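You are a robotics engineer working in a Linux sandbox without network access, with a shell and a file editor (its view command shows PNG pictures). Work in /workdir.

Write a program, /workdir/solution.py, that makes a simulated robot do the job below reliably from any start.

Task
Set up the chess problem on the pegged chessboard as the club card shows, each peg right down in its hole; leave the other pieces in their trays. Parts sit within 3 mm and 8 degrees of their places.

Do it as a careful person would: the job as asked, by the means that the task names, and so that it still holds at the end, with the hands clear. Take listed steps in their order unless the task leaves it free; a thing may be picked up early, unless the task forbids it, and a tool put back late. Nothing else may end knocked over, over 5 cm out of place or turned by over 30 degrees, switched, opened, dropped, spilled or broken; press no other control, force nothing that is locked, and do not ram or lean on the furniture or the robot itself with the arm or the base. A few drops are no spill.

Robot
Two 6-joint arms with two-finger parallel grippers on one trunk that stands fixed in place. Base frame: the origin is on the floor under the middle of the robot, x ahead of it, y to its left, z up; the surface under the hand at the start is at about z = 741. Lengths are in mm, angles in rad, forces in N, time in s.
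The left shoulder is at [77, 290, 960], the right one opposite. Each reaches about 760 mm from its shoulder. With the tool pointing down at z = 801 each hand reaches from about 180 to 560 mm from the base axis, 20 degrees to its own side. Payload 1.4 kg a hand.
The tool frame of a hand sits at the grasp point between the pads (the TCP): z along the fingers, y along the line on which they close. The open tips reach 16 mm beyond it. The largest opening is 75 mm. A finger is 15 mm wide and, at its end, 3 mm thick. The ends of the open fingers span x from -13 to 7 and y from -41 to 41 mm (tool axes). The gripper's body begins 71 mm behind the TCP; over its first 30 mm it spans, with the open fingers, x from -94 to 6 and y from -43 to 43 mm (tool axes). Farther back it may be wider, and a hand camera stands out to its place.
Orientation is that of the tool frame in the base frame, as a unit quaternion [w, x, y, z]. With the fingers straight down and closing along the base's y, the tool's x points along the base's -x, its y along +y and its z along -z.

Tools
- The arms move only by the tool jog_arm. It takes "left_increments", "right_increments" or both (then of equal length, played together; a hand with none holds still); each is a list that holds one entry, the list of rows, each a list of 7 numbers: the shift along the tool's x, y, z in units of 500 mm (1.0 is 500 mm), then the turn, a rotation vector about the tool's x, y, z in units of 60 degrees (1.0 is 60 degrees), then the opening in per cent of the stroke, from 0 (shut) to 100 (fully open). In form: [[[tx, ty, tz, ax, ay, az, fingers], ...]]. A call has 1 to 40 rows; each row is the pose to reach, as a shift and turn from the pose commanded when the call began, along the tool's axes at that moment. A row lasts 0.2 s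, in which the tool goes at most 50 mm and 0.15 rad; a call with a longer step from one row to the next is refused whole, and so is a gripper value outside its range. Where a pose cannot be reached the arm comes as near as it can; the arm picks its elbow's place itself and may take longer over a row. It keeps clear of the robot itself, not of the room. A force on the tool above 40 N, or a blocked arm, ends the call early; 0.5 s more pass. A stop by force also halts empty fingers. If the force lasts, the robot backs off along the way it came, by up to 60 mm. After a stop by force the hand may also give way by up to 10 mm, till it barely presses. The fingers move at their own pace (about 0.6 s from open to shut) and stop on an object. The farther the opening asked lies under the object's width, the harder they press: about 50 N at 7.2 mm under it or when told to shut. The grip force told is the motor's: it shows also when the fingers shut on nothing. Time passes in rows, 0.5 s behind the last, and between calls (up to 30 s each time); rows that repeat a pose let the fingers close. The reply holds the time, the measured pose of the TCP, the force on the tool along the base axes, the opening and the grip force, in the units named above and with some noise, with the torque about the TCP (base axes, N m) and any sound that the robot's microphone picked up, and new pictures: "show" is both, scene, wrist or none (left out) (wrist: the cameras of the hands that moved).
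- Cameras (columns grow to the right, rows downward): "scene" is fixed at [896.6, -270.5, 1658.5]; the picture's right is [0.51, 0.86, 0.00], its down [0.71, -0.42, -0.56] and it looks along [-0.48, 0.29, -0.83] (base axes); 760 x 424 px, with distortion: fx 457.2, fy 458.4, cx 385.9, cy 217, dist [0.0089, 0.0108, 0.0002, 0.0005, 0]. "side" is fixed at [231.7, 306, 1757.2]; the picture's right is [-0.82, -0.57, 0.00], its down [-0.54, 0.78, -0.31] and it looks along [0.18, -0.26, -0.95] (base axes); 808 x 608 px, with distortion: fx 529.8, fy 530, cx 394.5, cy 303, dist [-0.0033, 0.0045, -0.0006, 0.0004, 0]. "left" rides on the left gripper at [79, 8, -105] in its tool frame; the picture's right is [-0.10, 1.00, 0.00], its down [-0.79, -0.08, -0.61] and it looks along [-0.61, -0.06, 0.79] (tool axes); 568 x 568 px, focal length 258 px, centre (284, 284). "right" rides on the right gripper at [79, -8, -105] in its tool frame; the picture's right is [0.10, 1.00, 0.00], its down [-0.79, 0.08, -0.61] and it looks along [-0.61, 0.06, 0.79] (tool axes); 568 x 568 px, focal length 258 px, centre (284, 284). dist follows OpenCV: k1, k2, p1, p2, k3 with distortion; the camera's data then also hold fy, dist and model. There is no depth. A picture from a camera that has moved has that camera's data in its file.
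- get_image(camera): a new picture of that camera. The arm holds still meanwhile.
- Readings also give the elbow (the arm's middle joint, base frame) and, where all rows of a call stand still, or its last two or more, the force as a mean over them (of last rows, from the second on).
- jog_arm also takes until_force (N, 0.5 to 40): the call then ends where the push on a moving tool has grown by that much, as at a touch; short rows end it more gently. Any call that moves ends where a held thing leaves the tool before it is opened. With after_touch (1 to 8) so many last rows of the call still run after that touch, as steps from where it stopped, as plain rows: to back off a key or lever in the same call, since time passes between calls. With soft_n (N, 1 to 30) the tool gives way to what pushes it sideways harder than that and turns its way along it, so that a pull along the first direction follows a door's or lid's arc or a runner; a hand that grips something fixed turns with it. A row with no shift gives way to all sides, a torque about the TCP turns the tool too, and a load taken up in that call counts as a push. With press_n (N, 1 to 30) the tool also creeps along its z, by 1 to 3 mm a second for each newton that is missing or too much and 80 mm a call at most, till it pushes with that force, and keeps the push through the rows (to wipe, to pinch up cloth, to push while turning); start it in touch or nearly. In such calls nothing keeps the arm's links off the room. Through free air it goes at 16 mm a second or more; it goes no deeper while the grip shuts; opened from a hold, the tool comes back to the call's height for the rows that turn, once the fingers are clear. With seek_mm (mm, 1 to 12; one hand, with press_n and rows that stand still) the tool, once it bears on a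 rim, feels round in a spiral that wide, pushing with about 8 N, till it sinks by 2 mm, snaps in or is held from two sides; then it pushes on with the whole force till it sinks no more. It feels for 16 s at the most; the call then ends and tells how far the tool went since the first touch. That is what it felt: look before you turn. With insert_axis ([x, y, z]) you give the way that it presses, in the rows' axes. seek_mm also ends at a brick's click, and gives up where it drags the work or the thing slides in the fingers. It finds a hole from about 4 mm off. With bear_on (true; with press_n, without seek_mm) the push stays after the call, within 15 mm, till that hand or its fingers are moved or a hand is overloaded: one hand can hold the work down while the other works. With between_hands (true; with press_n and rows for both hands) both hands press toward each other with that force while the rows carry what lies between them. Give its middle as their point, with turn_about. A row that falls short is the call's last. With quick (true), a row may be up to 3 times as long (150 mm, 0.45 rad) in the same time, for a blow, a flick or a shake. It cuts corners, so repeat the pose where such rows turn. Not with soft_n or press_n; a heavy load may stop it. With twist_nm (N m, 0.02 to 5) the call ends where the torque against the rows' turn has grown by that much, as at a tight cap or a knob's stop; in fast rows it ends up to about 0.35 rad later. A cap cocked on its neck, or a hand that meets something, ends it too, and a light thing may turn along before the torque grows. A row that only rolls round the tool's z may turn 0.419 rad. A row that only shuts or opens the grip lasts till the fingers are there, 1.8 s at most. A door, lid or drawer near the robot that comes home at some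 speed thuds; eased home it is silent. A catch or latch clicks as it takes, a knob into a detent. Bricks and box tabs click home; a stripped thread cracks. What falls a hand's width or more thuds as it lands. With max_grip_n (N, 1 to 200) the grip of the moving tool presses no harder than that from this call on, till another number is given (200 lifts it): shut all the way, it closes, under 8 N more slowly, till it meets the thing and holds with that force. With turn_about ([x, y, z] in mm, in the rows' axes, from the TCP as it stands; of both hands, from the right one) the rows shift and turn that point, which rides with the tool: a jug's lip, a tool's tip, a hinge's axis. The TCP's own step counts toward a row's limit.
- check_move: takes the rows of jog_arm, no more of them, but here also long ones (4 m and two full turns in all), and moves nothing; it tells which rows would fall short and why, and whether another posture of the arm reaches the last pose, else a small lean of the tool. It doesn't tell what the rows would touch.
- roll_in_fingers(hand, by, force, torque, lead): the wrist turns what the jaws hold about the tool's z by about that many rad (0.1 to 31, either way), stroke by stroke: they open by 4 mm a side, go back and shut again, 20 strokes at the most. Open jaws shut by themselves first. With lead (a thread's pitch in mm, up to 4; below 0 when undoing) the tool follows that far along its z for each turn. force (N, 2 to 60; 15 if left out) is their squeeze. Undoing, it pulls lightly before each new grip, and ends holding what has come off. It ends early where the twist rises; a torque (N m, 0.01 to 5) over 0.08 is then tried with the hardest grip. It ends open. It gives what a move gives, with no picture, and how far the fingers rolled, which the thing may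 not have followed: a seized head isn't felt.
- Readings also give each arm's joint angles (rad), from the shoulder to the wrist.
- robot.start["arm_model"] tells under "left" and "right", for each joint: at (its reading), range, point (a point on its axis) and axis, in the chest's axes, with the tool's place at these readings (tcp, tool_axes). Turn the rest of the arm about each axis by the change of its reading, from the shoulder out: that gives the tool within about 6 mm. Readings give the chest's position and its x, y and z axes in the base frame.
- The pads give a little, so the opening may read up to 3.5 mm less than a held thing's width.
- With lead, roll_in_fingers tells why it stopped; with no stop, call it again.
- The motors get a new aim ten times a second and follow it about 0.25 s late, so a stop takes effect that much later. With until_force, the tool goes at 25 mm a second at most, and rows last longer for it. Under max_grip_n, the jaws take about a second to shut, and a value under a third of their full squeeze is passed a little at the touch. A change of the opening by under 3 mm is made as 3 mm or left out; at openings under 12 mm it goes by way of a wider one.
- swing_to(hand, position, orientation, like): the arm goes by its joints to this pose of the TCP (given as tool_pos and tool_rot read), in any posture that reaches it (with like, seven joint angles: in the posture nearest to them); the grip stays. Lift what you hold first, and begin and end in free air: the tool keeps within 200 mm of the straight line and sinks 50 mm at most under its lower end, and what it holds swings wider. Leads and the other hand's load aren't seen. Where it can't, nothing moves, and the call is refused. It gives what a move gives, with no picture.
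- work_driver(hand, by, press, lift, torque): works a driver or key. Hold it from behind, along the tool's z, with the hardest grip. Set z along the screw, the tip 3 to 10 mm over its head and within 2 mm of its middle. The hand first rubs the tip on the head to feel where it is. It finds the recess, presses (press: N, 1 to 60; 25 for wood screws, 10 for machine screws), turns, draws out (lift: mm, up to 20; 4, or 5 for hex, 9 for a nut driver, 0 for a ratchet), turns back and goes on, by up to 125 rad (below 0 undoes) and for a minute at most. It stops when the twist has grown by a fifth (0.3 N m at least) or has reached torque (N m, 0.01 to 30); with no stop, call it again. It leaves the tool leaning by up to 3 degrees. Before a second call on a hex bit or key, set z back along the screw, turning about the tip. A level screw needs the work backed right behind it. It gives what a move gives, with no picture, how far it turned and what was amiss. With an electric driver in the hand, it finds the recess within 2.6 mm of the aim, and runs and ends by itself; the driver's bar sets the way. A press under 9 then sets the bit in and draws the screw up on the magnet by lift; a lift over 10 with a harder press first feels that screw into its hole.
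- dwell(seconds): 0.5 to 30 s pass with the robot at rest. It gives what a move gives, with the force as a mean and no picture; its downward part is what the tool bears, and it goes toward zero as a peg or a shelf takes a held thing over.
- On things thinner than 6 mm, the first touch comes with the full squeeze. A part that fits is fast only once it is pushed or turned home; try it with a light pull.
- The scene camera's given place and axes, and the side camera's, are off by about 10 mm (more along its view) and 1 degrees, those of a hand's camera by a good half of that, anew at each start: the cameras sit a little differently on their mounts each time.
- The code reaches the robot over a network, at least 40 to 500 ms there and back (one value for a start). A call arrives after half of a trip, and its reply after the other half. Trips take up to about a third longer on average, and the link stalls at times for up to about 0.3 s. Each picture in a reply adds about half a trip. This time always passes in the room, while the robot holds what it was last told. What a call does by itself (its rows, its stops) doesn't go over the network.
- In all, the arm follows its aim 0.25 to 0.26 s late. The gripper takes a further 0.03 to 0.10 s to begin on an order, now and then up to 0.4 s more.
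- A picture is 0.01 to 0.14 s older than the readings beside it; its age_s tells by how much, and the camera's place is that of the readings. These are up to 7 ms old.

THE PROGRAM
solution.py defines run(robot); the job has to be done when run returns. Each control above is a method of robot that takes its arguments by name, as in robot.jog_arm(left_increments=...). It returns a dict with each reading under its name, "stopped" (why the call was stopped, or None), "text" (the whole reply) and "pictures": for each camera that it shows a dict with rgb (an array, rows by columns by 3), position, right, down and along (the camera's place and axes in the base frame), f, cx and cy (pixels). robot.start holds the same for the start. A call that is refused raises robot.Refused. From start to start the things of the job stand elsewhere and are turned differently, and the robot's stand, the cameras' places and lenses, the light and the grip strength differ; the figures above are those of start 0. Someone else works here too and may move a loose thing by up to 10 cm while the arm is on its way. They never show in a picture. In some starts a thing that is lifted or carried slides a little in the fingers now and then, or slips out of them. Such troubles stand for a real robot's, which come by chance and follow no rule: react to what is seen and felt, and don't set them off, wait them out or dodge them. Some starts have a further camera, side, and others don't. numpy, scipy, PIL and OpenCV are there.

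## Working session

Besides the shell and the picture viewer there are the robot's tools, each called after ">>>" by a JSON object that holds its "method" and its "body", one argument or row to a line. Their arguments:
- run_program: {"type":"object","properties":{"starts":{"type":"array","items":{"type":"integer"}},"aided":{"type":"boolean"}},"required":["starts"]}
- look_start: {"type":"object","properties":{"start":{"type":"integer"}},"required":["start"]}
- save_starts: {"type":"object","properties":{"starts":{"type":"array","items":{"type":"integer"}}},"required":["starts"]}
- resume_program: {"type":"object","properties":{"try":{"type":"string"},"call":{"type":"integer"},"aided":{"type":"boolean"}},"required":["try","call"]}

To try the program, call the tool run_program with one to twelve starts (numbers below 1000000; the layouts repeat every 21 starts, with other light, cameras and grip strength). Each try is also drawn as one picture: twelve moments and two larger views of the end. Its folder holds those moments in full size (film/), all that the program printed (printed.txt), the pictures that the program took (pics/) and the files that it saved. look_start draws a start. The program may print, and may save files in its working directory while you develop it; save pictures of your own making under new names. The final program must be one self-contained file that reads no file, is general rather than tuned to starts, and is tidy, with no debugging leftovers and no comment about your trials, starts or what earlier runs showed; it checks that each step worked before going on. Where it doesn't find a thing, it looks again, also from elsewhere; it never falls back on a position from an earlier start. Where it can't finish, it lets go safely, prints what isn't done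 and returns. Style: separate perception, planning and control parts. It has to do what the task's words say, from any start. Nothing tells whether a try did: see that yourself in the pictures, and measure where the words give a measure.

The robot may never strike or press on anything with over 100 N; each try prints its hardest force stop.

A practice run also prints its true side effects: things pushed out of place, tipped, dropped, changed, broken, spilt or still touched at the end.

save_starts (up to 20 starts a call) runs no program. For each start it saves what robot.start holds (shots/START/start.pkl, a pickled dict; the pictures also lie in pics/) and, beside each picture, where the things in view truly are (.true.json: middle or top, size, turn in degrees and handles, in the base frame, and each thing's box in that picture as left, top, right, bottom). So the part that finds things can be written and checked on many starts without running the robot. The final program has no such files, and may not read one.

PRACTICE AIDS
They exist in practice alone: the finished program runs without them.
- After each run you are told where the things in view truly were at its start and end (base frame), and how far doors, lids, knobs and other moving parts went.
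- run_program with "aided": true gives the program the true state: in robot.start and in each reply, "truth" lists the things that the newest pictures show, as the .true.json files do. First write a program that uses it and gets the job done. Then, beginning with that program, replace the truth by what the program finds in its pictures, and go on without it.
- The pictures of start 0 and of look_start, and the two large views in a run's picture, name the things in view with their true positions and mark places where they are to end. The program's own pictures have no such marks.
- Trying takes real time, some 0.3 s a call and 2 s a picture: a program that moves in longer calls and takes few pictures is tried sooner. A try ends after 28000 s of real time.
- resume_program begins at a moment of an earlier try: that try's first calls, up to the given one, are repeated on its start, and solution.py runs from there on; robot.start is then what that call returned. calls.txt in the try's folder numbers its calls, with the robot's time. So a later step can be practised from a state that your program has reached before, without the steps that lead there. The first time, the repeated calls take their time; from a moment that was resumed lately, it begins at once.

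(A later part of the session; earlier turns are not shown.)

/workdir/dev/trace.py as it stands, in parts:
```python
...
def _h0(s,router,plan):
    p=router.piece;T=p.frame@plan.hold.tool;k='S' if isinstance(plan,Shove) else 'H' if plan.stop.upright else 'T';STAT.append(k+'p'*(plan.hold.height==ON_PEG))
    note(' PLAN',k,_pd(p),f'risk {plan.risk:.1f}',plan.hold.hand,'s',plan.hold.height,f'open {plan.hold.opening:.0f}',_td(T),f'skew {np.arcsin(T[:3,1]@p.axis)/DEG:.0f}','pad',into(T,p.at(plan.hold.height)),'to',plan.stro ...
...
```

```bash
cd /workdir; sed -i "s/'p'\*(plan.hold.height==ON_PEG)/'p'*bool(plan.hold.height==ON_PEG)/" dev/trace.py; cat src/e_pieces.py
```

```text
# ======================================================================================
# Perception: the pieces.
# ======================================================================================

UNKNOWN, CLOTH, WOOD, RACK, SHADE, BORDER, DARK_SQUARE, LIGHT_SQUARE = range(8)
# What speaks for a piece in front of each of these: being brighter, bluer, greener; and a bias.
STANDING_OUT = {
    "white": np.float32([[0, 0, 0, 0], [12, -15, 3, -4.5], [4.5, 12, 14, -1.6], [10, 11, 12, -2.8],
                         [5.5, 4.5, 3, -2], [6, 2, 3, -3], [8, 8, 10, -3.5], [-3, 0, 0, -0.3]]),
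    "black": np.float32([[0, 0, 0, 0], [-11, 2.5, -3, -4], [-8, 12, -2, -5.5], [-11, 12, 0, -4.8],
                         [-5, 15, 0, -2.6], [-6, 12, 0, -3], [-9, 12, 0, -5], [-8, 4, 0, -6.5]])}


def surfaces(view, scene):
    """For each pixel, the number of the face of table, tray or board that it would show if there
    were no pieces; and what each face is made of."""
    height, width = view.rgb.shape[:2]
    rays = view.rays(lattice(np.arange(height), np.arange(width))[:, 1::-1]).astype(np.float32)
    depth = (TABLE - view.eye[2]) / np.minimum(rays[:, 2], -1e-3)
    spot = view.eye + depth[:, None] * rays - scene.board.frame[:3, 3]
    faces = ((np.abs(spot[:, 0] + 100) < 290) & (np.abs(spot[:, 1]) < 560)).astype(np.uint8)
    materials = [UNKNOWN, CLOTH, DARK_SQUARE, LIGHT_SQUARE]
    for frame, boxes in scene.solids(SEEN_TRAY):
        eye, ways = into(frame, view.eye), rays @ frame[:3, :3] + 1e-9
        close = np.flatnonzero(np.abs(eye + ways * ((RIM_TOP - eye[2]) / ways[:, 2:])).max(1) < 230)
        for number, (low, high) in enumerate(boxes):
            a, b = ((low - eye) / ways[close]).T, ((high - eye) / ways[close]).T
            entries = np.minimum(a, b)
            entry = np.maximum(np.maximum(*entries[:2]), entries[2])
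            hit = (entry > 0) & (entry < np.minimum(np.maximum(a, b).min(0), depth[close]))
            pixels, side = close[hit], entries[:, hit].argmax(0)
            depth[pixels], faces[pixels] = entry[hit], len(materials) + side
            materials += [SHADE, SHADE, BORDER if len(boxes) == 1 else RACK if number == 1 else WOOD]
            if len(boxes) == 1:
                place = (eye + ways[pixels] * depth[pixels, None])[:, :2] / SQUARE
                square = np.where(norm(place % 1 - 0.5) * SQUARE < HOLE_RADIUS + 1, 0, 2 + np.floor(place).sum(1) % 2)
                faces[pixels] = np.where(np.abs(place).max(1) < 4, square, faces[pixels])
    return faces.reshape(height, width) * view.unmasked, np.array(materials)


def backdrop(view, scene):
    """For each pixel: what lies behind it, and the logarithm of its colour over that thing's."""
    faces, materials = surfaces(view, scene)
    colours = np.log(cv2.GaussianBlur(view.colour, (0, 0), 0.7) + 12)
    contrast = np.zeros_like(colours)
    for face in np.flatnonzero(np.bincount(faces.ravel())[1:]) + 1:
        shown = faces == face
        contrast[shown] = colours[shown] - np.median(colours[shown][::3], axis=0)
    lighting = cv2.medianBlur(np.clip(128.5 + 150 * contrast[::4, ::4], 0, 255).astype(np.uint8), 35)
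    lighting = (cv2.resize(lighting, faces.shape[::-1]).astype(np.float32) - 128) / 150
    return materials[faces], contrast - lighting


def evidence_in(view, scene):
    """For each colour of piece, an image from -1 (no such piece here) to 1 (there is one)."""
    if view.evidence is None:
        materials, contrast = backdrop(view, scene)
        red, green, blue = np.moveaxis(contrast, -1, 0)
        traits = np.dstack([green, blue - red, 2 * green - red - blue, np.ones_like(red)])
        white, black = (np.tanh(np.sum(traits * STANDING_OUT[colour][materials], -1) / 2) for colour in COLOURS)
        view.evidence = {"white": np.minimum(white, -black), "black": black}
    return view.evidence


@dataclass(eq=False)
class Piece:
    colour: str
    shape: Shape
    frame: np.ndarray
    agreement: float = 1.0  # The share of its outline that was seen.

    def __str__(self):
        return " ".join(self.name)

    @property
    def name(self):
        return self.colour, self.shape.kind

    @property
    def axis(self):
        return self.frame[:3, 2]

    @property
    def middle(self):
        return self.at(self.shape.length / 2)

    @property
    def upright(self):
        return self.axis[2] > np.cos(25 * DEG)

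    def at(self, height):
        return self.frame[:3, 3] + np.multiply.outer(height, self.axis)

    def gap(self, points):
        return self.shape.gap(into(self.frame, points))

    def moved(self, twist, pivot):
        turn = rotation(twist[3:])
        return replace(self, frame=pose(turn, twist[:3] + pivot - turn @ pivot) @ self.frame)

    def sits_in(self, hole):
        foot = self.at(PEG_LENGTH) - hole
        return norm(foot[:2]) < 2.5 and abs(foot[2]) < 2.0 and self.axis[2] > np.cos(6 * DEG)

    def _hulls(self, view):
        corners = out_of(self.frame, self.shape.corners)
        pixels, firsts = view.project(corners).astype(np.float32), self.shape.firsts
        return corners, pixels, [a + cv2.convexHull(pixels[a:b], returnPoints=False)[:, 0]
                                 for a, b in zip(firsts, firsts[1:])]

    def paint(self, view, image, value):
        """Fills the piece's silhouette in an image of the view."""
        _, pixels, hulls = self._hulls(view)
        if into(view.camera, self.middle)[2] > 40:
            for hull in hulls:
                cv2.fillConvexPoly(image, np.round(8 * pixels[hull]).astype(np.int32), value, shift=3)
        return image

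    def outline(self, view):
        """Points spread evenly over the piece's outline in a view, and the tangents there."""
        corners, pixels, hulls = self._hulls(view)
        starts, ends = np.concatenate(hulls), np.concatenate([np.roll(hull, -1) for hull in hulls])
        pixels = (pixels - pixels.min(0)) * (250 / max(np.ptp(pixels, axis=0).max(), 1)) + 5
        ways = pixels[ends] - pixels[starts]
        run = np.r_[0, np.cumsum(norm(ways))]
        share, edge = np.modf(np.interp(np.arange(2, run[-1], 6), run, np.arange(len(run))))
        edge, share = edge.astype(int), share[:, None]
        filled = np.zeros((261, 261), np.uint8)
        for hull in hulls:
            cv2.fillConvexPoly(filled, np.round(8 * pixels[hull]).astype(np.int32), 1, shift=3)
        beside = pixels[starts[edge]] + share * ways[edge] + 3.5 * unit(ways[edge])[:, ::-1] * [1, -1]
        free = filled[tuple(np.round(beside).astype(int).T[::-1])] == 0
        first, last = corners[starts[edge[free]]], corners[ends[edge[free]]]
        return first + share[free] * (last - first), unit(last - first)


def standing_in(piece, hole):
    heading = bearing(piece.frame[:3, 0]) if piece.upright else 0.0
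    return replace(piece, frame=pose(about(UP, heading), hole - PEG_LENGTH * UP))


class Study:
    """Some views, prepared for finding pieces of one colour among known other pieces."""

    COARSE = ((7, False), (5, False), (4, False), (3, False), (2, True), (2, True))
    FINE = ((3, False), (2, True), (2, True), (2, True))
    GOOD_FIT, SURE_FIT = 0.5, 0.57

    def __init__(self, scene, views, colour, others=()):
        self.scene, self.views, self.colour, self.others = scene, list(views), colour, []
        self.free = {view: view.unmasked.copy() for view in views}
        self.evidence = {view: evidence_in(view, scene)[colour].copy() for view in views}
        for other in others:
            self.exclude(other)

    def exclude(self, piece):
        self.others.append(piece)
        for view in self.views:
            taken = cv2.dilate(piece.paint(view, np.zeros_like(view.unmasked), 1), np.ones((3, 3), np.uint8)) > 0
            self.free[view][taken] = self.evidence[view][taken] = 0

    def views_of(self, point, most=6):
        """The nearest views that show a point."""
        views = [view for view in self.views if sample(self.free[view], view.project(point + 9 * DICE)).mean() > 0.4]
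        return sorted(views, key=lambda view: norm(view.eye - point))[:most]

    def _measure(self, piece, view, reach, by_colour):
        """The piece's outline against the picture's edges: rows for its twist, misses, weights."""
        points, tangents = piece.outline(view)
        keep = (sample(self.free[view], view.project(points)) > 0) & ~self.scene.hides(view.eye, points)
        pixels, normals, sensitivity = view.edge_geometry(points[keep], tangents[keep])
        if by_colour:
            miss, rise = find_steps(view.colour, pixels, -normals, reach)
        else:
            miss, rise = find_steps(self.evidence[view], pixels, -normals, reach)
        return twist_rows(points[keep], sensitivity, piece.middle), -miss, np.clip(rise / (22 if by_colour else 1), 0, 1)

    def fit(self, piece, stages, stiffness=np.zeros((6, 6)), most=6):
        """Moves the piece onto its outline in the views, held back by a stiffness about its middle.
        Returns the share of the outline that lies on edges."""
        views, middle = self.views_of(piece.middle, most), pose(origin=UP * piece.shape.length / 2)
        expected, agreement = piece.frame @ middle, 0.0
        for reach, by_colour in stages if views else ():
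            rows, miss, strength = map(np.concatenate, zip(*(self._measure(piece, view, reach, by_colour)
                                                             for view in views)))
            weight = strength / (1 + (3 * miss / reach)**2)
            damping = np.diag([0.3] * 3 + [100.0] * 3)
            damping[3:, 3:] += 1e7 * piece.shape.round * np.outer(piece.axis, piece.axis)
            step = np.linalg.solve(rows.T @ (rows * weight[:, None]) + damping + stiffness,
                                   rows.T @ (weight * miss) + stiffness @ twist_between(piece.frame @ middle, expected))
            piece.frame = twisted(piece.frame @ middle, step) @ inverse(middle)
            agreement = np.sum(strength * np.exp(-miss**2)) / (len(miss) + 10)
        return agreement

    def covered(self, piece, views):
        """How much evidence the piece's silhouette covers in a view, in square millimetres."""
        return np.mean([np.sum(self.evidence[view][piece.paint(view, np.zeros_like(view.unmasked), 1) > 0])
                        * into(view.camera, piece.middle)[2]**3 / norm(piece.middle - view.eye) / view.focal**2
                        for view in views])

    def _fused(self, points, views, blur):
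        """The mean evidence at points in space."""
        total, count = np.zeros((2, len(points)), np.float32)
        for view in views:
            pixels = view.project(points)
            total += sample(cv2.GaussianBlur(self.evidence[view], (0, 0), blur), pixels)
            count += sample(self.free[view], pixels)
        return total / np.maximum(count + 0.3, min(len(views), 3))

    def _guesses(self, seed, shapes, views):
        """For each shape, the few poses with the axis through a seed that fill the evidence best."""
        span, heights = np.arange(-64, 65, 2.0), np.arange(-8, 90, 2.0)
        cells = lattice(seed[0] + span, seed[1] + span, TABLE + heights)
        volume = self._fused(cells, views, 1.0) - 0.2
        volume[self.scene.ground_gap(cells) < -1] = -1.5
        volume = volume.reshape(len(span), len(span), -1)
        heading, lean = np.vstack([[0, 0], lattice(np.arange(0, 360, 10), [68, 81, 94, 106, 118])[:, :2]]).T * DEG
        turns = about(UP, heading) @ about(EY, lean)
        for shape in shapes:
            heights = np.arange(11, shape.length - 4, 3.0)[:, None, None]
            frames = pose(turns, seed - heights * turns[:, :, 2]).reshape(-1, 4, 4)
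            spots = (carried(frames, shape.filling[::41]) - cells[0]) / 2
            scores = ndimage.map_coordinates(volume, np.moveaxis(spots, -1, 0), order=0, cval=-1.5).mean(1)
            for _ in range(3):
                frame = frames[scores.argmax()]
                scores[frames[:, :3, 2] @ frame[:3, 2] > 0.6] = -np.inf
                for roll in shape.rolls:
                    yield Piece(self.colour, shape, frame @ pose(about(UP, roll)))
                if scores.max() < -0.05:
                    break

    def can_be(self, piece):
        """Whether the piece rests on something and runs through nothing."""
        points = np.vstack([piece.shape.corners, piece.shape.filling[::7]])
        body = out_of(piece.frame, points)
        gaps = np.min([self.scene.ground_gap(body)] + [other.gap(body) for other in self.others], axis=0)
        return gaps.min() < 3.5 and gaps[points[:, 2] > PEG_LENGTH].min() > -3.5

    def best_at(self, seed, shapes):
        """The piece that best explains the evidence round a seed point, or None."""
        views, ranked = self.views_of(seed), []
        for piece in self._guesses(seed, shapes, views) if len(views) > 1 else ():
            ranked.append((self.fit(piece, self.COARSE, most=4) * self.covered(piece, views[:4]), piece))
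        best = self.best_of([piece for _, piece in sorted(ranked, key=lambda entry: -entry[0])[:4]], views)
        return best and self.identify(best)

    def best_of(self, pieces, views, bonus=1.0):
        """Of some pieces, fitted to the views, the likeliest one, or None. The first has a bonus."""
        best, most = None, 40.0
        for piece in pieces:
            piece.agreement = self.fit(piece, self.COARSE[2:] + self.FINE[2:])
            score = piece.agreement * self.covered(piece, views) * (bonus if piece is pieces[0] else 1.0)
            if piece.agreement > self.GOOD_FIT and score > most and self.can_be(piece):
                best, most = piece, score
        return best

    def identify(self, piece, bonus=1.0):
        """The likeliest piece of any kind with its foot where this one's is, or None."""
        others = [replace(piece, shape=shape, frame=piece.frame @ pose(about(UP, roll)))
                  for shape in SHAPES.values() for roll in shape.rolls]
        views = self.views_of(piece.middle)
        return self.best_of([replace(piece)] + others, views, bonus) if views else None

    def search(self, spots, shapes, patience=7):
        """All pieces of the shapes that stand or lie over some spots of the table."""
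        seeds = (level(spots)[:, None] + np.outer(TABLE + np.arange(7, 39, 3), UP)).reshape(-1, 3)
        seeds = seeds[np.abs(self.scene.ground_gap(seeds) - 13) < 9]
        seeds, found = seeds[self._fused(seeds, self.views, 3.5) > 0.15], []
        while patience and len(seeds):
            core, body, around = (self._fused(seeds, self.views, blur) for blur in (3.5, 6.0, 16.0))
            scores = np.where(core + body > 0.3, core + body - 1.5 * around, -np.inf)
            if np.isinf(scores.max()):
                break
            piece = self.best_at(seeds[scores.argmax()], shapes)
            if piece is None or piece.agreement < self.SURE_FIT:
                seeds, patience = seeds[norm(seeds - seeds[scores.argmax()]) > 15], patience - 1
            else:
                found.append(piece)
                self.exclude(piece)
                seeds = seeds[piece.gap(seeds) > 4]
        return found


class Tracker:
    """Follows a piece whose pose is nearly known by its edges alone, whatever lies behind it."""

    STEPS = np.arange(-20, 20.1, 0.5)
    TRIALS = np.vstack([np.zeros(6), np.random.default_rng(0).normal(size=(600, 6))])
    STIFFNESS, GOOD_FIT, SURE_FIT = 0.002, 0.47, 0.63
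    # How far a piece may be from where it is expected: along, then about three axes.
    AT_REST = np.array([2.0, 2.0, 1.2, 1.5 * DEG, 1.5 * DEG, 3 * DEG])
    GRIPPED = np.array([2.5, 1.0, 2.5, 3 * DEG, 6 * DEG, 3 * DEG])
    IN_HOLE = np.array([1.0, 1.0, 2.4, 3 * DEG, 3 * DEG, 15 * DEG])

    def __init__(self, scene, views, piece):
        """Leaves out of each view the pieces in front of this one, and those of its own colour."""
        self.scene, self.free = scene, {}
        others = [other for other in scene.pieces if norm(other.middle - piece.middle) > 12]
        for view in views:
            taken = np.zeros_like(view.unmasked)
            for other in others:
                if other.colour == piece.colour or norm(other.middle - view.eye) < norm(piece.middle - view.eye):
                    other.paint(view, taken, 1)
            self.free[view] = view.unmasked * (1 - cv2.dilate(taken, np.ones((5, 5), np.uint8)))

    def _across_outline(self, piece, pivot):
        """Rows for the piece's twist about a pivot, and the strength of edges across its outline."""
        rows, strengths = [], []
        for view, free in self.free.items():
            points, tangents = piece.outline(view)
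            keep = (sample(free, view.project(points)) > 0) & ~self.scene.hides(view.eye, points)
            pixels, normals, sensitivity = view.edge_geometry(points[keep], tangents[keep])
            pixels = pixels[:, None] + self.STEPS[:, None] * normals[:, None]
            rise = sample(view.colour, pixels + normals[:, None]) - sample(view.colour, pixels - normals[:, None])
            if piece.colour == "black":
                rise = np.maximum(rise, -0.2 * rise)
            rows.append(twist_rows(points[keep], sensitivity, pivot))
            strengths.append(np.maximum(norm(rise) - 4, 0) * sample(free, pixels))
        return np.vstack(rows), np.vstack(strengths)

    def _improve(self, piece, pivot, ways, change, scatters):
        """Improves a change of pose: by trials of some scatters or, for none, by least squares."""
        for scatter in scatters:
            rows, strengths = self._across_outline(piece.moved(ways @ change, pivot), pivot + ways[:3] @ change)
            rows = rows @ ways
            if len(rows) < 15:
                return 0.0, change
            if scatter:
                trials = scatter * self.TRIALS
                worth = ndimage.gaussian_filter1d(strengths / (strengths + 15), 1 + 3 * scatter)
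                steps = np.clip(2 * (trials @ rows.T - self.STEPS[0]) + 0.5, 0, len(self.STEPS) - 1).astype(int)
                scores = worth[np.arange(len(rows)), steps].mean(1) - self.STIFFNESS * norm(change + trials)**2
                change = change + trials[scores.argmax()]
            else:
                nearby = strengths * np.exp(-(self.STEPS / 1.8)**4)
                peaks = np.maximum(nearby - 0.7 * nearby.max(1, keepdims=True), 1e-6)
                miss, strength = peaks @ self.STEPS / peaks.sum(1), np.minimum(nearby.max(1) / 14, 1)
                weighted = rows.T * strength / (1 + (miss / 0.8)**2)
                change = change + np.linalg.solve(weighted @ rows + 8 * np.eye(6), 1.3 * weighted @ miss - 4 * change)
        return np.sum(strength * np.exp(-(miss / 0.8)**2)) / (len(miss) + 10) - self.STIFFNESS * change @ change, change

    def follow(self, piece, pivot, axes, spreads):
        """The piece as it is seen, and the share of its outline that lies on edges. It may have
        shifted along and turned about some axes through a pivot, each by about its spread."""
        ways = np.kron(np.eye(2), axes) * spreads
        if piece.shape.round:
            ways[3:] -= np.outer(piece.axis, piece.axis) @ ways[3:]
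        ranked = [(0.0, change) for change in self.TRIALS]
        for count, scatters in ((24, (0.6, 0.25, 0, 0)), (6, (0.5, 0.2, 0.1, 0, 0)), (2, (0.2, 0.05, 0, 0, 0, 0))):
            ranked = sorted((self._improve(piece, pivot, ways, change, scatters) for _, change in ranked[:count]),
                            key=lambda entry: -entry[0])
        agreement, change = ranked[0]
        return piece.moved(ways @ change, pivot), agreement

    def follow_held(self, piece, pivot, tool_axes, doubt):
        """The same for a piece in the fingers, which may have swung far round their closing line."""
        spreads = self.GRIPPED * (1 if piece.shape.round else np.array([1, 1.5, 1, 2.5, 1, 2.5]))
        best, most = None, -np.inf
        for swing, factor in ((0, doubt), (0, 2.0), (20, 1.2), (-20, 1.2), (40, 1.2), (-40, 1.2)):
            if swing == 0 or most < self.SURE_FIT:
                swung = piece.moved(np.r_[0, 0, 0, swing * DEG * tool_axes[:, 1]], pivot)
                seen, agreement = self.follow(swung, pivot, tool_axes, factor * spreads)
                score = agreement - 0.12 * angle_between(seen.axis, piece.axis)
                if score > most:
                    best, most = (seen, agreement), score
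        return best
```

```bash
cd /workdir/dev; cat n.sh; cat hook.py | head -80; ls ../runs/025_start30 | head -30
```

```text
#!/bin/bash
# n.sh run first last : notes between calls
awk -v a=$2 -v b=$3 '{n=substr($1,2,length($1)-2)+0; if(n>=a&&n<=b)print}' /workdir/runs/$1/notes.txt | sed 's/  */ /g; s/\[ /[/g; s/ \]/]/g; s/| truth//' | cut -c1-${4:-230}


# ---- development hooks ----
import pickle as _pk, time as _time, traceback as _tb
np.set_printoptions(precision=1, suppress=True, linewidth=200)
_LOG = None; _TXT = None; TRUTH = {}; _N = [0]; _PENDING = []
def note(*a):
    print(f'[{_N[0]}]', *a, file=_TXT, flush=True)
def record(kind, **d):
    _pk.dump(dict(kind=kind, call=_N[0], **d), _LOG); _LOG.flush()
def flush_views():
    while _PENDING:
        v = _PENDING.pop(0)
        record('view', n=v.n, rgb=v.rgb, f=v.focal, hand=v.hand, reading=v.reading, opening=v.opening, tool=v.tool, mount=v.mount,
               located=bool(v.located), tag=v.tag, truth=v.truth, mask=np.packbits(v.unmasked>0) if 'unmasked' in vars(v) else None)
class Proxy:
    def __init__(s, robot):
        global _LOG, _TXT
        _LOG = open('log.pk', 'wb'); _TXT = open('notes.txt', 'w'); _N[0] = 0; TRUTH.clear(); del _PENDING[:]
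        s.r = robot; s.start = robot.start; s.Refused = robot.Refused; s.seen(robot.start); s.last = robot.start
    def seen(s, r):
        for t in r.get('truth') or []:
            k = t['name']
            if k == 'black pegged pawn':
                both = [u for u in r['truth'] if u['name'] == k]
                ks = [k + '0', k + '1']
                d = [norm(np.subtract(TRUTH[x]['centre'], t['centre'])) if x in TRUTH else 15 for x in ks]
                k = ks[[u is t for u in both].index(True)] if len(both) == 2 else ks[int(np.argmin(d))]
            TRUTH[k] = dict(t, call=_N[0])
    def __getattr__(s, name):
        def call(**kw):
            if len(_PENDING) > 12: flush_views()
            r = getattr(s.r, name)(**kw); _N[0] += 1; s.seen(r); s.last = r
            record('call', name=name, kw=kw, reply={k: v for k, v in r.items() if k != 'pictures'})
            return r
        return call
TAG = ['']
_look = Arm.look
def _look2(s):
    v = _look(s); v.n = _N[0]; v.tag = TAG[0]; v.truth = s.robot.last.get('truth'); _PENDING.append(v); return v
Arm.look = _look2
def true_frame(t):
    return pose(about(UP, t['yaw'] * DEG), [*t['centre'][:2], t['foot_top_z'][0]])
def to_world(scene, centre):
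    "truth point -> my world, through the nearest landmark"
    names = [n for n in ('pegged chessboard', 'white chessmen tray', 'black chessmen tray') if n in TRUTH]
    n = min(names, key=lambda n: norm(np.subtract(TRUTH[n]['centre'], centre)))
    F = scene.board.frame if 'board' in n else sorted(scene.trays, key=lambda t: t.frame[1, 3])['white' in n].frame
    return out_of(F @ inverse(true_frame(TRUTH[n])), centre)
def snapshot(c, name, **extra):
    flush_views(); S = c.scene
    st = dict(board=S.board.frame, trays=[t.frame for t in S.trays], pieces=[(p.colour, p.shape.kind, p.frame) for p in S.pieces], truth=dict(TRUTH), extra=extra, n=_N[0],
              arms={h: dict(command=a.command, aim=a.aim, reading=a.reading, opening=a.opening, mount=a.eye.mount, given=a.eye.given_mount,
                            err={k: v for k, v in vars(a.eye.errors).items()}) for h, a in c.arms.items()})
    _pk.dump(st, open(f'state_{name}.pk', 'wb'))
def restore(robot, path, cls=None):
    st = _pk.load(open('/workdir/runs/' + path + '.pk', 'rb')); cls = cls or Crew; c = cls.__new__(cls); S = c.scene = Scene()
    S.board = Board(st['board']); S.trays = [Tray(f) for f in st['trays']]; S.pieces = [Piece(a, SHAPES[k], f) for a, k, f in st['pieces']]
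    TRUTH.update(st['truth']); c.arms = {}; _N[0] = st['n']
    for h, d in st['arms'].items():
        a = c.arms[h] = Arm.__new__(Arm); a.robot = robot; a.hand = h
        a.command, a.aim, a.reading, a.opening = d['command'], d['aim'], d['reading'], d['opening']; a.force = np.zeros(3)
        e = a.eye = Eye.__new__(Eye); e.hand = h; e.mount = d['mount']; e.given_mount = d['given']; e.errors = ArmErrors(h); vars(e.errors).update(d['err'])
    record('scene', board=S.board.frame, trays=[t.frame for t in S.trays])
    return c, st['extra']
calls.txt
film
film.png
log.pk
notes.txt
pics
printed.txt
solution.py
state_156.pk
state_238.pk
state_271.pk
state_276.pk
state_327.pk
state_400.pk
state_429.pk
state_480.pk
state_509.pk
state_549.pk
state_578.pk
state_647.pk
state_68.pk
state_94.pk
```

```bash
cd /workdir/dev; grep -n -B6 -A4 "SETBACK" ../runs/025_start30/notes.txt | sed 's/  */ /g' | cut -c1-240; echo; echo ==== 40; grep -n -B6 -A14 "SETBACK" ../runs/025_start40/notes.txt | sed 's/  */ /g' | cut -c1-240 | head -60
```

```text
70-[238] ADVANCE e8 0 surprises 0 cpu 85
71-[248] PLAN T black rook [ 445.3 -287.4 754.7] tilt 91 head -96 | truth d[ 0.9 -0.4 -0.3] tilt 92 @248 risk 4.8 right s 4.0 open 18 [ 447.8 -261. 768.1] tilt 13 head -96 roll 0 skew -0 pad [-4.6 0. 14.4] to [333.6 79.5 750.1]
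72-[250] aim 0.58 shift [-0.2 -0.4 -0.8] togo [ 2.7 -1.3 -53.8] lead [ 2.7 -1.3 0.5]
73-[252] aim 0.65 shift [-0.4 -0.4 -0.7] togo [ -1.3 -1.5 -26.1] lead [ 1.9 -0.7 -0.9]
74-[258] aim 0.54 shift [ 0.7 -0.4 -0.5] togo [2. 0.1 0.9] lead [ 1.4 -1.6 -0.3]
75-[260] aim 0.59 shift [-0.9 -0.1 -0.5] togo [-0.9 0.7 0.4] lead [ 1.9 -1.4 -0.1]
76:[264] SETBACK the black rook isn't seen in the fingers
77-[264] RECOVER 0.25/0.25/0.24/0.00/0.40/0.00 the black rook isn't seen in the fingers
78-[271] laid black rook [333.3 80.7 750.8] tilt 93 head 60 | truth d[-4.8 0.6 0.8] tilt 92 @271
79-[271] ADVANCE e8 1 surprises 0 cpu 107
80-[276] LOSE examine black rook [333.3 80.7 750.8] tilt 93 head 60 | truth d[-4.8 0.6 0.8] tilt 92 @276
--
113-[400] seated 0.74 black pawn [632.6 103.7 772.7] tilt 0 head 0 | truth d[ 1. 0.4 -0.3] tilt 0 @400
114-[400] ADVANCE h6 0 surprises 0 cpu 140
115-[410] PLAN T white knight [522.2 617. 754.8] tilt 116 head 84 | truth d[ 0.4 -0.4 -1.2] tilt 116 @410 risk 6.8 left s 4.0 open 18 [517.4 589.8 775.8] tilt 19 head 94 roll -13 skew 0 pad [-4.4 -0. 14.7] to [333.6 79.5 748.8]
116-[412] aim 0.84 shift [0.7 0.4 0.1] togo [ 11.9 0.5 -49.8] lead [ 0.4 -0.5 -0.4]
117-[414] aim 0.81 shift [0.5 0.3 0.1] togo [ 7.7 -0.7 -21.6] lead [ 1.6 0.9 -0.9]
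118-[418] aim 0.59/0.58 shift [ 0.3 1.1 -1. ] togo [-0.4 0.1 -0.8] lead [ 1.4 0.4 -1.2]
119:[422] SETBACK the white knight isn't seen in the fingers
120-[422] RECOVER 0.19/0.37/0.27/0.16/0.31/0.00 the white knight isn't seen in the fingers
121-[429] laid white knight [332.7 79.8 750.3] tilt 99 head -60 | truth d[3.5 1.9 1.3] tilt 97 @429
122-[429] ADVANCE h6 1 surprises 0 cpu 160
123-[433] PLAN H white knight [329.6 77.2 748.4] tilt 98 head -57 | truth d[ 0.4 -0.7 -0.6] tilt 97 @433 risk 3.1 right s 35 open 31 [337.8 64.4 759.7] tilt -38 head -57 roll 0 skew -0 pad [-4.1 -0. 12.9] to [605.7 71. 777.4]

==== 40
16-[64] PLAN T black king [ 547.7 -296.1 753.9] tilt 93 head 167 | truth d[ 1.5 0. -0.1] tilt 93 @64 risk 5.7 right s 4.0 open 18 [ 578.7 -303.3 768.2] tilt 13 head -13 roll 0 skew 0 pad [ 4.1 0. 12.4] to [362.6 77.1 749.4]
17-[66] aim 0.55 shift [ 0.2 -0. -0.2] togo [ 6.1 -3. -56.5] lead [ 1.9 -1.3 -2.6]
18-[68] aim 0.57 shift [ 0.2 -0.1 -0.3] togo [ -0.8 0.8 -23.8] lead [ 0.9 -0.9 -2.3]
19-[71] aim 0.56 shift [ 0.3 -0.2 -0.4] togo [-0.5 0.7 -1.2] lead [-0.3 -0.8 -2.5]
20-[73] aim 0.53 shift [ 0.2 -0.3 -0.3] togo [0. 0.6 0.8] lead [ 0.1 -0.6 -1.7]
21-[77] held 0.68/0.70 open 4.6 pivot [ 4.4 -0.1 12.8] gamma -79 out 0 dtip [ 0.3 -0.1 0.5] tilt 91 | truth d[ 2. -0.2 -1.4] tilt 90 @77
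22:[79] SETBACK the right arm stopped short (stopped in row 4 (right hand): the held thing left the tool; the commanded pose is now the measured one)
23-[79] RECOVER the right arm stopped short (stopped in row 4 (right hand): the held thing left the tool; the commanded pose is now the measured one)
24-[79] LOSE lay black king [ 544.3 -231.8 821.8] tilt 91 head 178 | truth d[-24.4 39.8 55.8] tilt 93 @79
25-[80] ADVANCE h8 1 surprises 0 cpu 60
26-[88] found black king [ 569.6 -271.4 765.4] tilt 92 head 172 | truth d[ 0.9 0.2 -0.6] tilt 93 @88
27-[88] ADVANCE h8 2 surprises 0 cpu 62
28-[96] Traceback (most recent call last):
29- File "solution.py", line 3016, in run
30- else:_run(robot)
31- ~~~~^^^^^^^
32- File "solution.py", line 2863, in run
33- done = job.work()
34- File "solution.py", line 2833, in work
35- self._advance(squares[0])
36- ~~~~~~~~~~~~~^^^^^^^^^^^^
```

```bash
cd /workdir; cat src/j_grasps.py
```

```text
# ======================================================================================
# Planning: grips, and the stops of a piece on its way to its square.
#
# A grip is known by its height on the piece and by its angle: the tool's tilt at which the
# held piece is upright. Far squares are reached only with a large tilt, and a lying piece
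# can seldom be taken at such an angle. So it may have to be stood in a spare hole and
# gripped anew there, and before that to be laid down on the table another way round.
# ======================================================================================

GRIP_HEIGHTS = {"king": (54, 41, 26), "queen": (53.5, 40, 26), "bishop": (41, 34, 26),
                "rook": (40, 35, 26), "pawn": (33, 30, 27), "knight": (35, 30, 25)}
GRIP_ANGLES = np.arange(-160, 161, 4) * DEG
GRIP_DEPTHS = {12.0: 0.0, 8.0: 0.03, 6.0: 0.1, 4.5: 0.3, 3.5: 0.7}  # From the fingertips, with their risks.
LEEWAYS = {9.0: 0.0, 6.0: 0.15, 3.5: 0.5, 2.0: 1.0}  # Between each open pad and the piece, with their risks.
ON_PEG = 4.0  # The height at which pads take the peg.
MOST_LEAN = 25 * DEG
RUN_UP = 5.0  # From the fingers to the piece as a push begins.


def lean_risk(shape, lean):
    """The risk of setting a leaning peg into its hole and letting it swing upright in the fingers."""
    most = MOST_LEAN if shape.round else MOST_LEAN / 2
    return 1.2 * shortfall(-np.abs(lean), -most, -3 * DEG)


def pad_points(axes, depth):
    """Where on the pads (tool frame) to hold a piece: near their lowest corner."""
    inset = min(depth, 8.0)
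    x = np.interp(axes[..., 2, 0], [-0.35, 0.35], [TIP_FRONT - inset, TIP_BACK + 0.5 * inset])
    return np.multiply.outer(x, EX) + (FINGERTIP - depth) * UP


def beyond_pad(points):
    """How far points (tool frame) lie outside the pads' outline."""
    x, z = points[..., 0], points[..., 2] - FINGERTIP
    return np.maximum(np.maximum(z, x - TIP_FRONT), 0.64 * z - 0.77 * (x - TIP_BACK))


def resting_axes(piece):
    """The piece's axes; if it lies, rolled so that y is level."""
    if piece.upright:
        return piece.frame[:3, :3]
    across = unit(np.cross(UP, piece.axis) + 1e-6 * piece.frame[:3, 1])
    return np.c_[np.cross(across, piece.axis), across, piece.axis]


def lying_at(piece, spot, heading):
    axes = about(UP, heading) @ about(EY, piece.shape.resting_tilt) @ about(UP, np.pi / 2)
    frame = pose(axes, spot - axes[:, 2] * piece.shape.length / 2)
    return replace(piece, frame=shifted(frame, UP * (spot[2] - out_of(frame, piece.shape.corners)[:, 2].min())))


@dataclass
class Hold:
    """A way for a hand to take a piece."""
    hand: str
    tool: np.ndarray  # In the piece's frame.
    height: float
    opening: float


class Holds:
    """For one hand and one pose of a piece: the safest tool pose for each grip, and its risk.
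    A piece that is only thought to be there may be turned about its axis at will."""

    def __init__(self, room, piece, real):
        self.room, self.piece, self.real = room, piece, real
        self.heights = *GRIP_HEIGHTS[piece.shape.kind], piece.shape.length / 2, ON_PEG
        self.risk = np.full((len(self.heights), len(GRIP_ANGLES)), np.inf)
        self.tools, self.openings = np.zeros(self.risk.shape + (4, 4)), np.zeros(self.risk.shape)
        if norm(level(piece.middle - shoulder(room.hand))) < 760:
            *body_rows, end_row, peg_row = range(len(self.heights))
            skews = np.array([0, 15, -15, 30, -30, 45, -45] if real and not piece.upright else [0]) * DEG
            for row, skew in itertools.product(body_rows, skews):
                self._try_body(row, skew)
            if not piece.upright:
                self._try_ends(end_row)
                for skew in skews[:5]:
                    self._try_peg(peg_row, skew)

    def _orientations(self, skew):
        """Tool axes with the fingers pointing downward, each with its column, roll and risk."""
        rolls, risks = np.arange(0, 360, 12) * DEG, np.zeros(30)
        if not self.piece.upright:
            aside = np.array([0, 7, -7, 14, -14] if self.real else [0]) * DEG
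            rolls, risks = np.r_[aside, aside + np.pi], np.tile(0.8 * (aside / (14 * DEG))**2, 2)
        which, columns = np.indices((len(rolls), len(GRIP_ANGLES))).reshape(2, -1)
        axes = resting_axes(self.piece) @ about(EX, skew) @ facing(rolls[which], GRIP_ANGLES[columns])
        risks = risks[which] + (skew / (30 * DEG))**2
        if self.real and not self.piece.shape.round:
            off_flank = np.arccos(np.abs(unit(level(axes[:, :, 1] @ self.piece.frame[:3, :3]))[:, 1]).clip(0, 1))
            risks += np.interp(off_flank / DEG, [0, 25, 45, 70, 90], [0, 0.15, 1.0, 0.4, 0.3])
        downward = axes[:, 2, 2] < -0.5
        return axes[downward], columns[downward], risks[downward]

    def _try_body(self, row, skew):
        piece, height = self.piece, self.heights[row]
        axes, columns, risks = self._orientations(skew)
        width = piece.shape.width_at(height)
        for depth, depth_risk in GRIP_DEPTHS.items():
            tools = pose(axes, piece.at(height) - (axes @ pad_points(axes, depth)[..., None])[..., 0])
            foot = carried(inverse(tools), piece.at([15.0])) + np.cross(piece.axis @ axes, EY)[:, None] * [[-6], [6]]
            basic = risks + 0.3 * row + depth_risk + shortfall(beyond_pad(foot).min(1), 0.5, 2.5)
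            basic += self.room.posture_risk(tools, 10 if piece.upright else 40)
            for leeway, leeway_risk in LEEWAYS.items():
                opening = width / np.cos(skew) + 24 * abs(np.tan(skew)) + 2 * leeway
                self._rate(row, columns, tools, basic + leeway_risk, opening, width)

    def _try_ends(self, row):
        """The grip between peg's tip and top. It serves only for laying down, so its columns stand not for
        angles but for the side that the hand comes from."""
        piece, length, corners = self.piece, self.piece.shape.length, self.piece.shape.corners
        ends = piece.at(np.array([0, length]))
        ends[1, 2] = out_of(piece.frame, corners[corners[:, 2] > length - 0.5])[:, 2].max() - 1.5
        heading, tilt = lattice([-90, 90], np.arange(-32, 65, 4))[:, :2].T * DEG
        axes, middle = facing(bearing(piece.axis) + heading, tilt), level(piece.middle) + ends[:, 2].min() * UP
        for depth, depth_risk in GRIP_DEPTHS.items():
            tools = pose(axes, middle - (axes @ pad_points(axes, depth)[..., None])[..., 0])
            basic = 0.3 * row + depth_risk + shortfall(-beyond_pad(carried(inverse(tools), ends)).max(1), 1.5, 4.0)
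            basic += self.room.posture_risk(tools, 40)
            for leeway, leeway_risk in LEEWAYS.items():
                opening = min(length + 2 * leeway, FULL_OPENING)
                self._rate(row, (heading > 0).astype(int), tools, basic + leeway_risk, opening, length)

    def _try_peg(self, row, skew):
        """The grip by the peg, which needs no more room than the piece's foot. It serves only for laying down."""
        piece, width = self.piece, self.piece.shape.width_at(ON_PEG)
        axes, columns, risks = self._orientations(skew)
        for depth, height in itertools.product((7.0, 4.5), ON_PEG - np.arange(0, 7, 1.5)):
            tools = pose(axes, piece.at(height) - (axes @ pad_points(axes, depth)[..., None])[..., 0])
            basic = risks + 0.3 * row + shortfall(-beyond_pad(carried(inverse(tools), piece.at([ON_PEG])))[:, 0], 0.5, 3.0)
            basic += self.room.posture_risk(tools, 40) + 0.5 * (GRIP_ANGLES[columns] < 0)
            for leeway, leeway_risk in list(LEEWAYS.items())[1:]:
                opening = width / np.cos(skew) + 8 * abs(np.tan(skew)) + 2 * leeway
                self._rate(row, columns, tools, basic + leeway_risk, opening, width)

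    def _brushing_risk(self, tools, opening):
        fingers = hand_balls(self.room.hand, opening)[:2 * len(FINGER)]
        return 0.3 * shortfall((self.piece.gap(carried(tools, fingers)) - fingers[:, 3]).min(1), 1.5, 4.0)

    def _rate(self, row, columns, tools, basic, opening, width):
        """Enters the tool poses that beat their column's best, trying the likeliest first."""
        measures = (partial(self.room.catching_risk, opening=opening), partial(self._brushing_risk, opening=opening),
                    partial(self.room.risk, balls=hand_balls(self.room.hand, opening + 1, width)))
        order = np.lexsort((basic, columns))
        ranks = np.arange(len(order)) - np.searchsorted(columns[order], columns[order])
        for batch in (order[ranks < 2], order[ranks >= 2]):
            risks = basic[batch]
            for measure in measures:
                hopeful = risks < self.risk[row, columns[batch]] - 0.02
                batch, risks = batch[hopeful], risks[hopeful]
                risks += measure(tools[batch]) if len(batch) else 0
            for k, risk in zip(batch, risks):
                cell = row, columns[k]
                if risk < self.risk[cell]:
                    self.risk[cell], self.tools[cell], self.openings[cell] = risk, tools[k], opening

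    @cached_property
    def putting_risk(self):
        """The risk of bringing the piece into this pose, for each grip that it comes in. At angles
        below zero, the piece's head and the fingers hide its peg from the camera."""
        risk = self.risk - 0.3 * np.arange(len(self.heights))[:, None]
        if self.piece.upright:
            risk[0] = (risk[0] + lean_risk(self.piece.shape, GRIP_ANGLES[:, None] - GRIP_ANGLES)).min(1)
            risk += np.interp(GRIP_ANGLES / DEG, [-20, 0, 16], [2.5, 0.3, 0.0])
        return risk

    def hold(self, cell):
        return Hold(self.room.hand, inverse(self.piece.frame) @ self.tools[cell], self.heights[cell[0]],
                    self.openings[cell])


@dataclass
class Route:
    """The next move of a piece, to a hole or onto the table, and the risk of its whole way."""
    risk: float = np.inf
    hold: Hold = None
    stop: Piece = None


class Router:
    """Finds the safest way of one piece to a hole, with up to two stops between."""

    MOVE_RISK = 1.0

    def __init__(self, scene, eyes, piece, ignore=()):
        self.scene, self.piece, self.tables = scene, piece, {}
        self.rooms = {eye.hand: Room(scene, eye, ignore=[piece, *ignore]) for eye in eyes}

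    def holds(self, stop, hand):
        if (stop, hand) not in self.tables:
            self.tables[stop, hand] = Holds(self.rooms[hand], stop, stop is self.piece)
        return self.tables[stop, hand]

    @property
    def taking_risk(self):
        return min(self.holds(self.piece, hand).risk.min() for hand in HANDS)

    def onward(self, start, goals):
        """The best move from one pose to any of some others, each given with the risk left there."""
        best = Route()
        for hand, (goal, rest) in itertools.product(HANDS, sorted(goals.items(), key=lambda entry: entry[1])):
            taking = self.holds(start, hand)
            if taking.risk.min() + self.MOVE_RISK + rest < best.risk:
                risks = taking.risk + self.holds(goal, hand).putting_risk + self.MOVE_RISK + rest
                if risks.min() < best.risk:
                    best = Route(risks.min(), taking.hold(np.unravel_index(risks.argmin(), risks.shape)), goal)
        return best

    def _is_free(self, spot, radius):
        return all(norm(level(other.middle - spot)) > radius for other in self.rooms["left"].pieces)

    @cached_property
    def spare_holes(self):
        """The piece stood in some free holes along the board's near edge."""
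        holes = sorted(map(self.scene.board.hole, SQUARES), key=lambda hole: hole @ self.scene.board.away)[:8]
        holes = np.array(sorted(holes, key=lambda hole: hole[1]))[[0, 2, 5, 7]]
        holes = np.vstack([holes, holes + 2 * SQUARE * self.scene.board.away])
        holes = holes[cdist(holes, [self.scene.board.hole(square) for square in self.scene.problem]).min(1) > 5]
        return [standing_in(self.piece, hole) for hole in holes if self._is_free(hole, 50)]

    @cached_property
    def table_spots(self):
        """The piece laid on the table in front of the board, in several places and directions."""
        board = self.scene.board
        spots = [board.frame[:3, 3] - (BOARD_HALF + 85) * board.away + aside * np.cross(UP, board.away)
                 for aside in (-70, 70)]
        return [lying_at(self.piece, spot, heading * DEG) for spot in spots if self._is_free(spot, 85)
                for heading in range(0, 360, 30)]

    def route_to(self, goals):
        """The best route to any of some poses."""
        goals = dict.fromkeys(goals, 0.0)
        best = self.onward(self.piece, goals)
        least = self.taking_risk + 2 * self.MOVE_RISK
        for stops in (self.spare_holes, self.table_spots):
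            if best.risk > least:
                goals.update({stop: self.onward(stop, goals).risk for stop in stops if stop not in goals})
                best = self.onward(self.piece, goals)
            least += 0.7
        return best


@dataclass
class Shove:
    """A push with the shut fingers that brings a lying piece to where it can be taken."""
    risk: float = np.inf
    hold: Hold = None
    stroke: np.ndarray = None


def shoved(piece, height, stroke):
    """A lying piece after a push. Pushed aside near an end, it swings round its other end; a round one
    swings less, since it rolls."""
    ends, turn = (PEG_LENGTH + 3, GRIP_HEIGHTS[piece.shape.kind][0]), np.zeros(3)
    if height in ends:
        lever = level(piece.at(height) - piece.at(sum(ends) - height))
        turn = turn_of(aligning(lever, lever + stroke)) * (0.4 if piece.shape.round else 1.0)
    return piece.moved(np.r_[stroke, turn], piece.at(height))


def plan_push(room, piece, height, stroke):
    """The risk and the start pose of the safest push against a lying piece. The fingers have to
    meet it low down, or they ride up over it."""
    heading, tilt, lift = lattice(np.arange(0, 360, 15) * DEG, np.arange(-16, 57, 8) * DEG, [1.5, 4, 7, 10, 13, 14.5]).T
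    axes, balls, way = facing(bearing(stroke) + heading, tilt), hand_balls(room.hand, 0.0), unit(stroke)
    tips, floor = balls[balls[:, 2] > -20], out_of(piece.frame, piece.shape.corners)[:, 2].min()
    bottom = (axes[:, 2] @ tips[:, :3].T - tips[:, 3]).min(1)
    tools = pose(axes, level(piece.at(height) - 30 * way - axes[:, :, 2] * FINGERTIP) + np.outer(floor + lift - bottom, UP))
    tools = tools[joints_for(room.hand, tools)[1] > -40]

    def apart(tools):
        return (piece.gap(carried(tools, tips)) - tips[:, 3]).min(1)

    for _ in range(5):
        tools = shifted(tools, np.outer(apart(tools), way))
    steepness = (apart(shifted(tools, 3 * UP)) - apart(tools)) / 3
    risks = shortfall(-steepness, -0.75, -0.05) * norm(stroke) / 12 + shortfall(-apart(tools), -1.0, -0.5)
    tools, risks = shifted(tools, -RUN_UP * way)[risks < 2], risks[risks < 2]
    if not len(tools):
        return np.inf, None
    along = [shifted(tools, share * (stroke + RUN_UP * way)) for share in np.linspace(0, 1, 2 + int(norm(stroke) / 15))]
    risks += np.max([room.posture_risk(poses, 40) + room.risk(poses, balls) for poses in along], axis=0)
    risks += 0.3 * shortfall(np.min([apart(shifted(tools, rise * UP)) for rise in (0, 4, 8)], axis=0), 1.0, 3.5)
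    return risks.min(), tools[risks.argmin()]


def pushes_on(scene, piece):
    """Heights on a lying piece with directions to push it in: aside, endwise, and endwise along its tray."""
    head, across = GRIP_HEIGHTS[piece.shape.kind][0], resting_axes(piece)[:, 1]
    tray = min(scene.trays, key=lambda tray: tray.gap(piece.middle))
    pushes = [(height, side * across) for height in (PEG_LENGTH + 3, PEG_LENGTH + 0.3 * head, head) for side in (1, -1)]
    for way in (unit(level(piece.axis)), max(DICE @ tray.frame[:3, :3].T, key=lambda way: way @ level(piece.axis))):
        pushes += [(0.0, way), (piece.shape.length, -way)]
    return pushes


def plan_shove(scene, rooms, piece):
    """The shove after which a lying piece is most safely taken; its risk includes that."""

    def wall_gap(lying):
        return scene.ground_gap(out_of(lying.frame, piece.shape.corners) + 2 * UP, 3.0).min()

    best, rooms = Shove(), [room for room in rooms if norm(piece.middle - shoulder(room.hand)) < 780]
    for room, (height, way) in itertools.product(rooms, pushes_on(scene, piece)):
        distance = norm(level(piece.middle - shoulder(room.hand)))
        for length in (10, 18, 32, 50):
            after = shoved(piece, height, length * way)
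            if (wall_gap(shoved(piece, height, (length + 3) * way)) < min(wall_gap(piece) - 0.5, 0.5)
                    or room.piece_gap(out_of(after.frame, piece.shape.corners), 0.0).min() < min(length / 2, 12)):
                break
            risk, tool = plan_push(room, piece, height, length * way)
            risk += max(norm(level(after.middle - shoulder(room.hand))) - max(distance, 590), 0) / 4
            if risk < best.risk:
                risk += min(Holds(room, after, True).risk.min() + length / 100, 5 - length / 30)
            if risk < best.risk:
                best = Shove(risk, Hold(room.hand, inverse(piece.frame) @ tool, height, 0.0), (length + RUN_UP) * way)
    return best


# ======================================================================================
# Planning: putting down a held piece. `grip` is the piece as it lies in the tool's frame.
# ======================================================================================

def orientations(in_tool, in_world, count):
    """Tool axes, all round, that bring a direction in the tool onto one in the world."""
    return about(in_world, np.arange(count) * 2 * np.pi / count) @ aligning(in_tool, in_world)


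def plan_entry(room, grip, height, width, hole, near=None):
    """The safest tool pose with the peg's tip at a hole's mouth, and the opening to let go with.
    The tool keeps these axes till the piece is home. None if there is no such pose."""
    best, least = None, np.inf
    tip, pivot, leans = grip.at(0.0), grip.at(height), np.arange(-28, 29, 4) * DEG
    for lean in sorted(leans, key=abs):
        axes = orientations(about(EY, lean) @ grip.axis, UP, 45)
        entry, home = pose(axes, hole - axes @ tip), pose(axes, hole + (height - PEG_LENGTH) * UP - axes @ pivot)
        basic = np.minimum(lean_risk(grip.shape, lean), 2.0) + abs(lean) + np.maximum(
            room.posture_risk(entry, 3), room.posture_risk(home, 10))
        if near is not None:
            basic += angle_between(axes[:, :, 1], near[:3, 1])
        load = placed(grip.frame, grip.shape.balls)
        basic += shortfall((room.piece_gap(carried(entry, load), load[:, 3]) - load[:, 3]).min(1), 0, 6)
        for leeway, leeway_risk in ((6.0, 0.0), (3.5, 0.3)):
            fit, opening = np.flatnonzero(basic + leeway_risk < least), width + 2 * leeway
            if len(fit):
                risks = basic[fit] + leeway_risk + np.maximum(
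                    room.risk(shifted(entry[fit], -3 * UP), hand_balls(room.hand, width)),
                    room.risk(home[fit], hand_balls(room.hand, width, opening)))
                if risks.min() < least:
                    best, least = (entry[fit[risks.argmin()]], opening), risks.min()
    return best


def plan_laying(room, grip, width, stops):
    """The safest tool pose that lays the held piece down like one of some stops, or None."""
    balls, tools, risks = hand_balls(room.hand, width, width + 12), [], []
    for stop, pitch in itertools.product(stops, np.array([0, 6, -6, 14, -14, 30, -30]) * DEG):
        axes = orientations(grip.axis, about(resting_axes(stop)[:, 1], pitch) @ stop.axis, 90)
        axes = axes[(np.abs(axes[:, 2, 1]) < 0.1) & (axes[:, 2, 2] < 0)]
        lowest = (axes[:, 2] @ out_of(grip.frame, grip.shape.corners).T).min(1)
        drop = np.maximum(lowest - (axes[:, 2] @ balls[:, :3].T - balls[:, 3]).min(1) + 0.7, 0)
        tools.extend(pose(axes, level(stop.middle - axes @ grip.middle) + np.outer(TABLE + drop - lowest, UP)))
        risks.extend(0.15 * drop + 3 * abs(pitch))
    if not tools:
        return None
    tools = np.array(tools)
    risks += room.posture_risk(tools, 40) + room.risk(tools, balls)
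    return tools[risks.argmin()] if np.isfinite(risks.min()) else None
```

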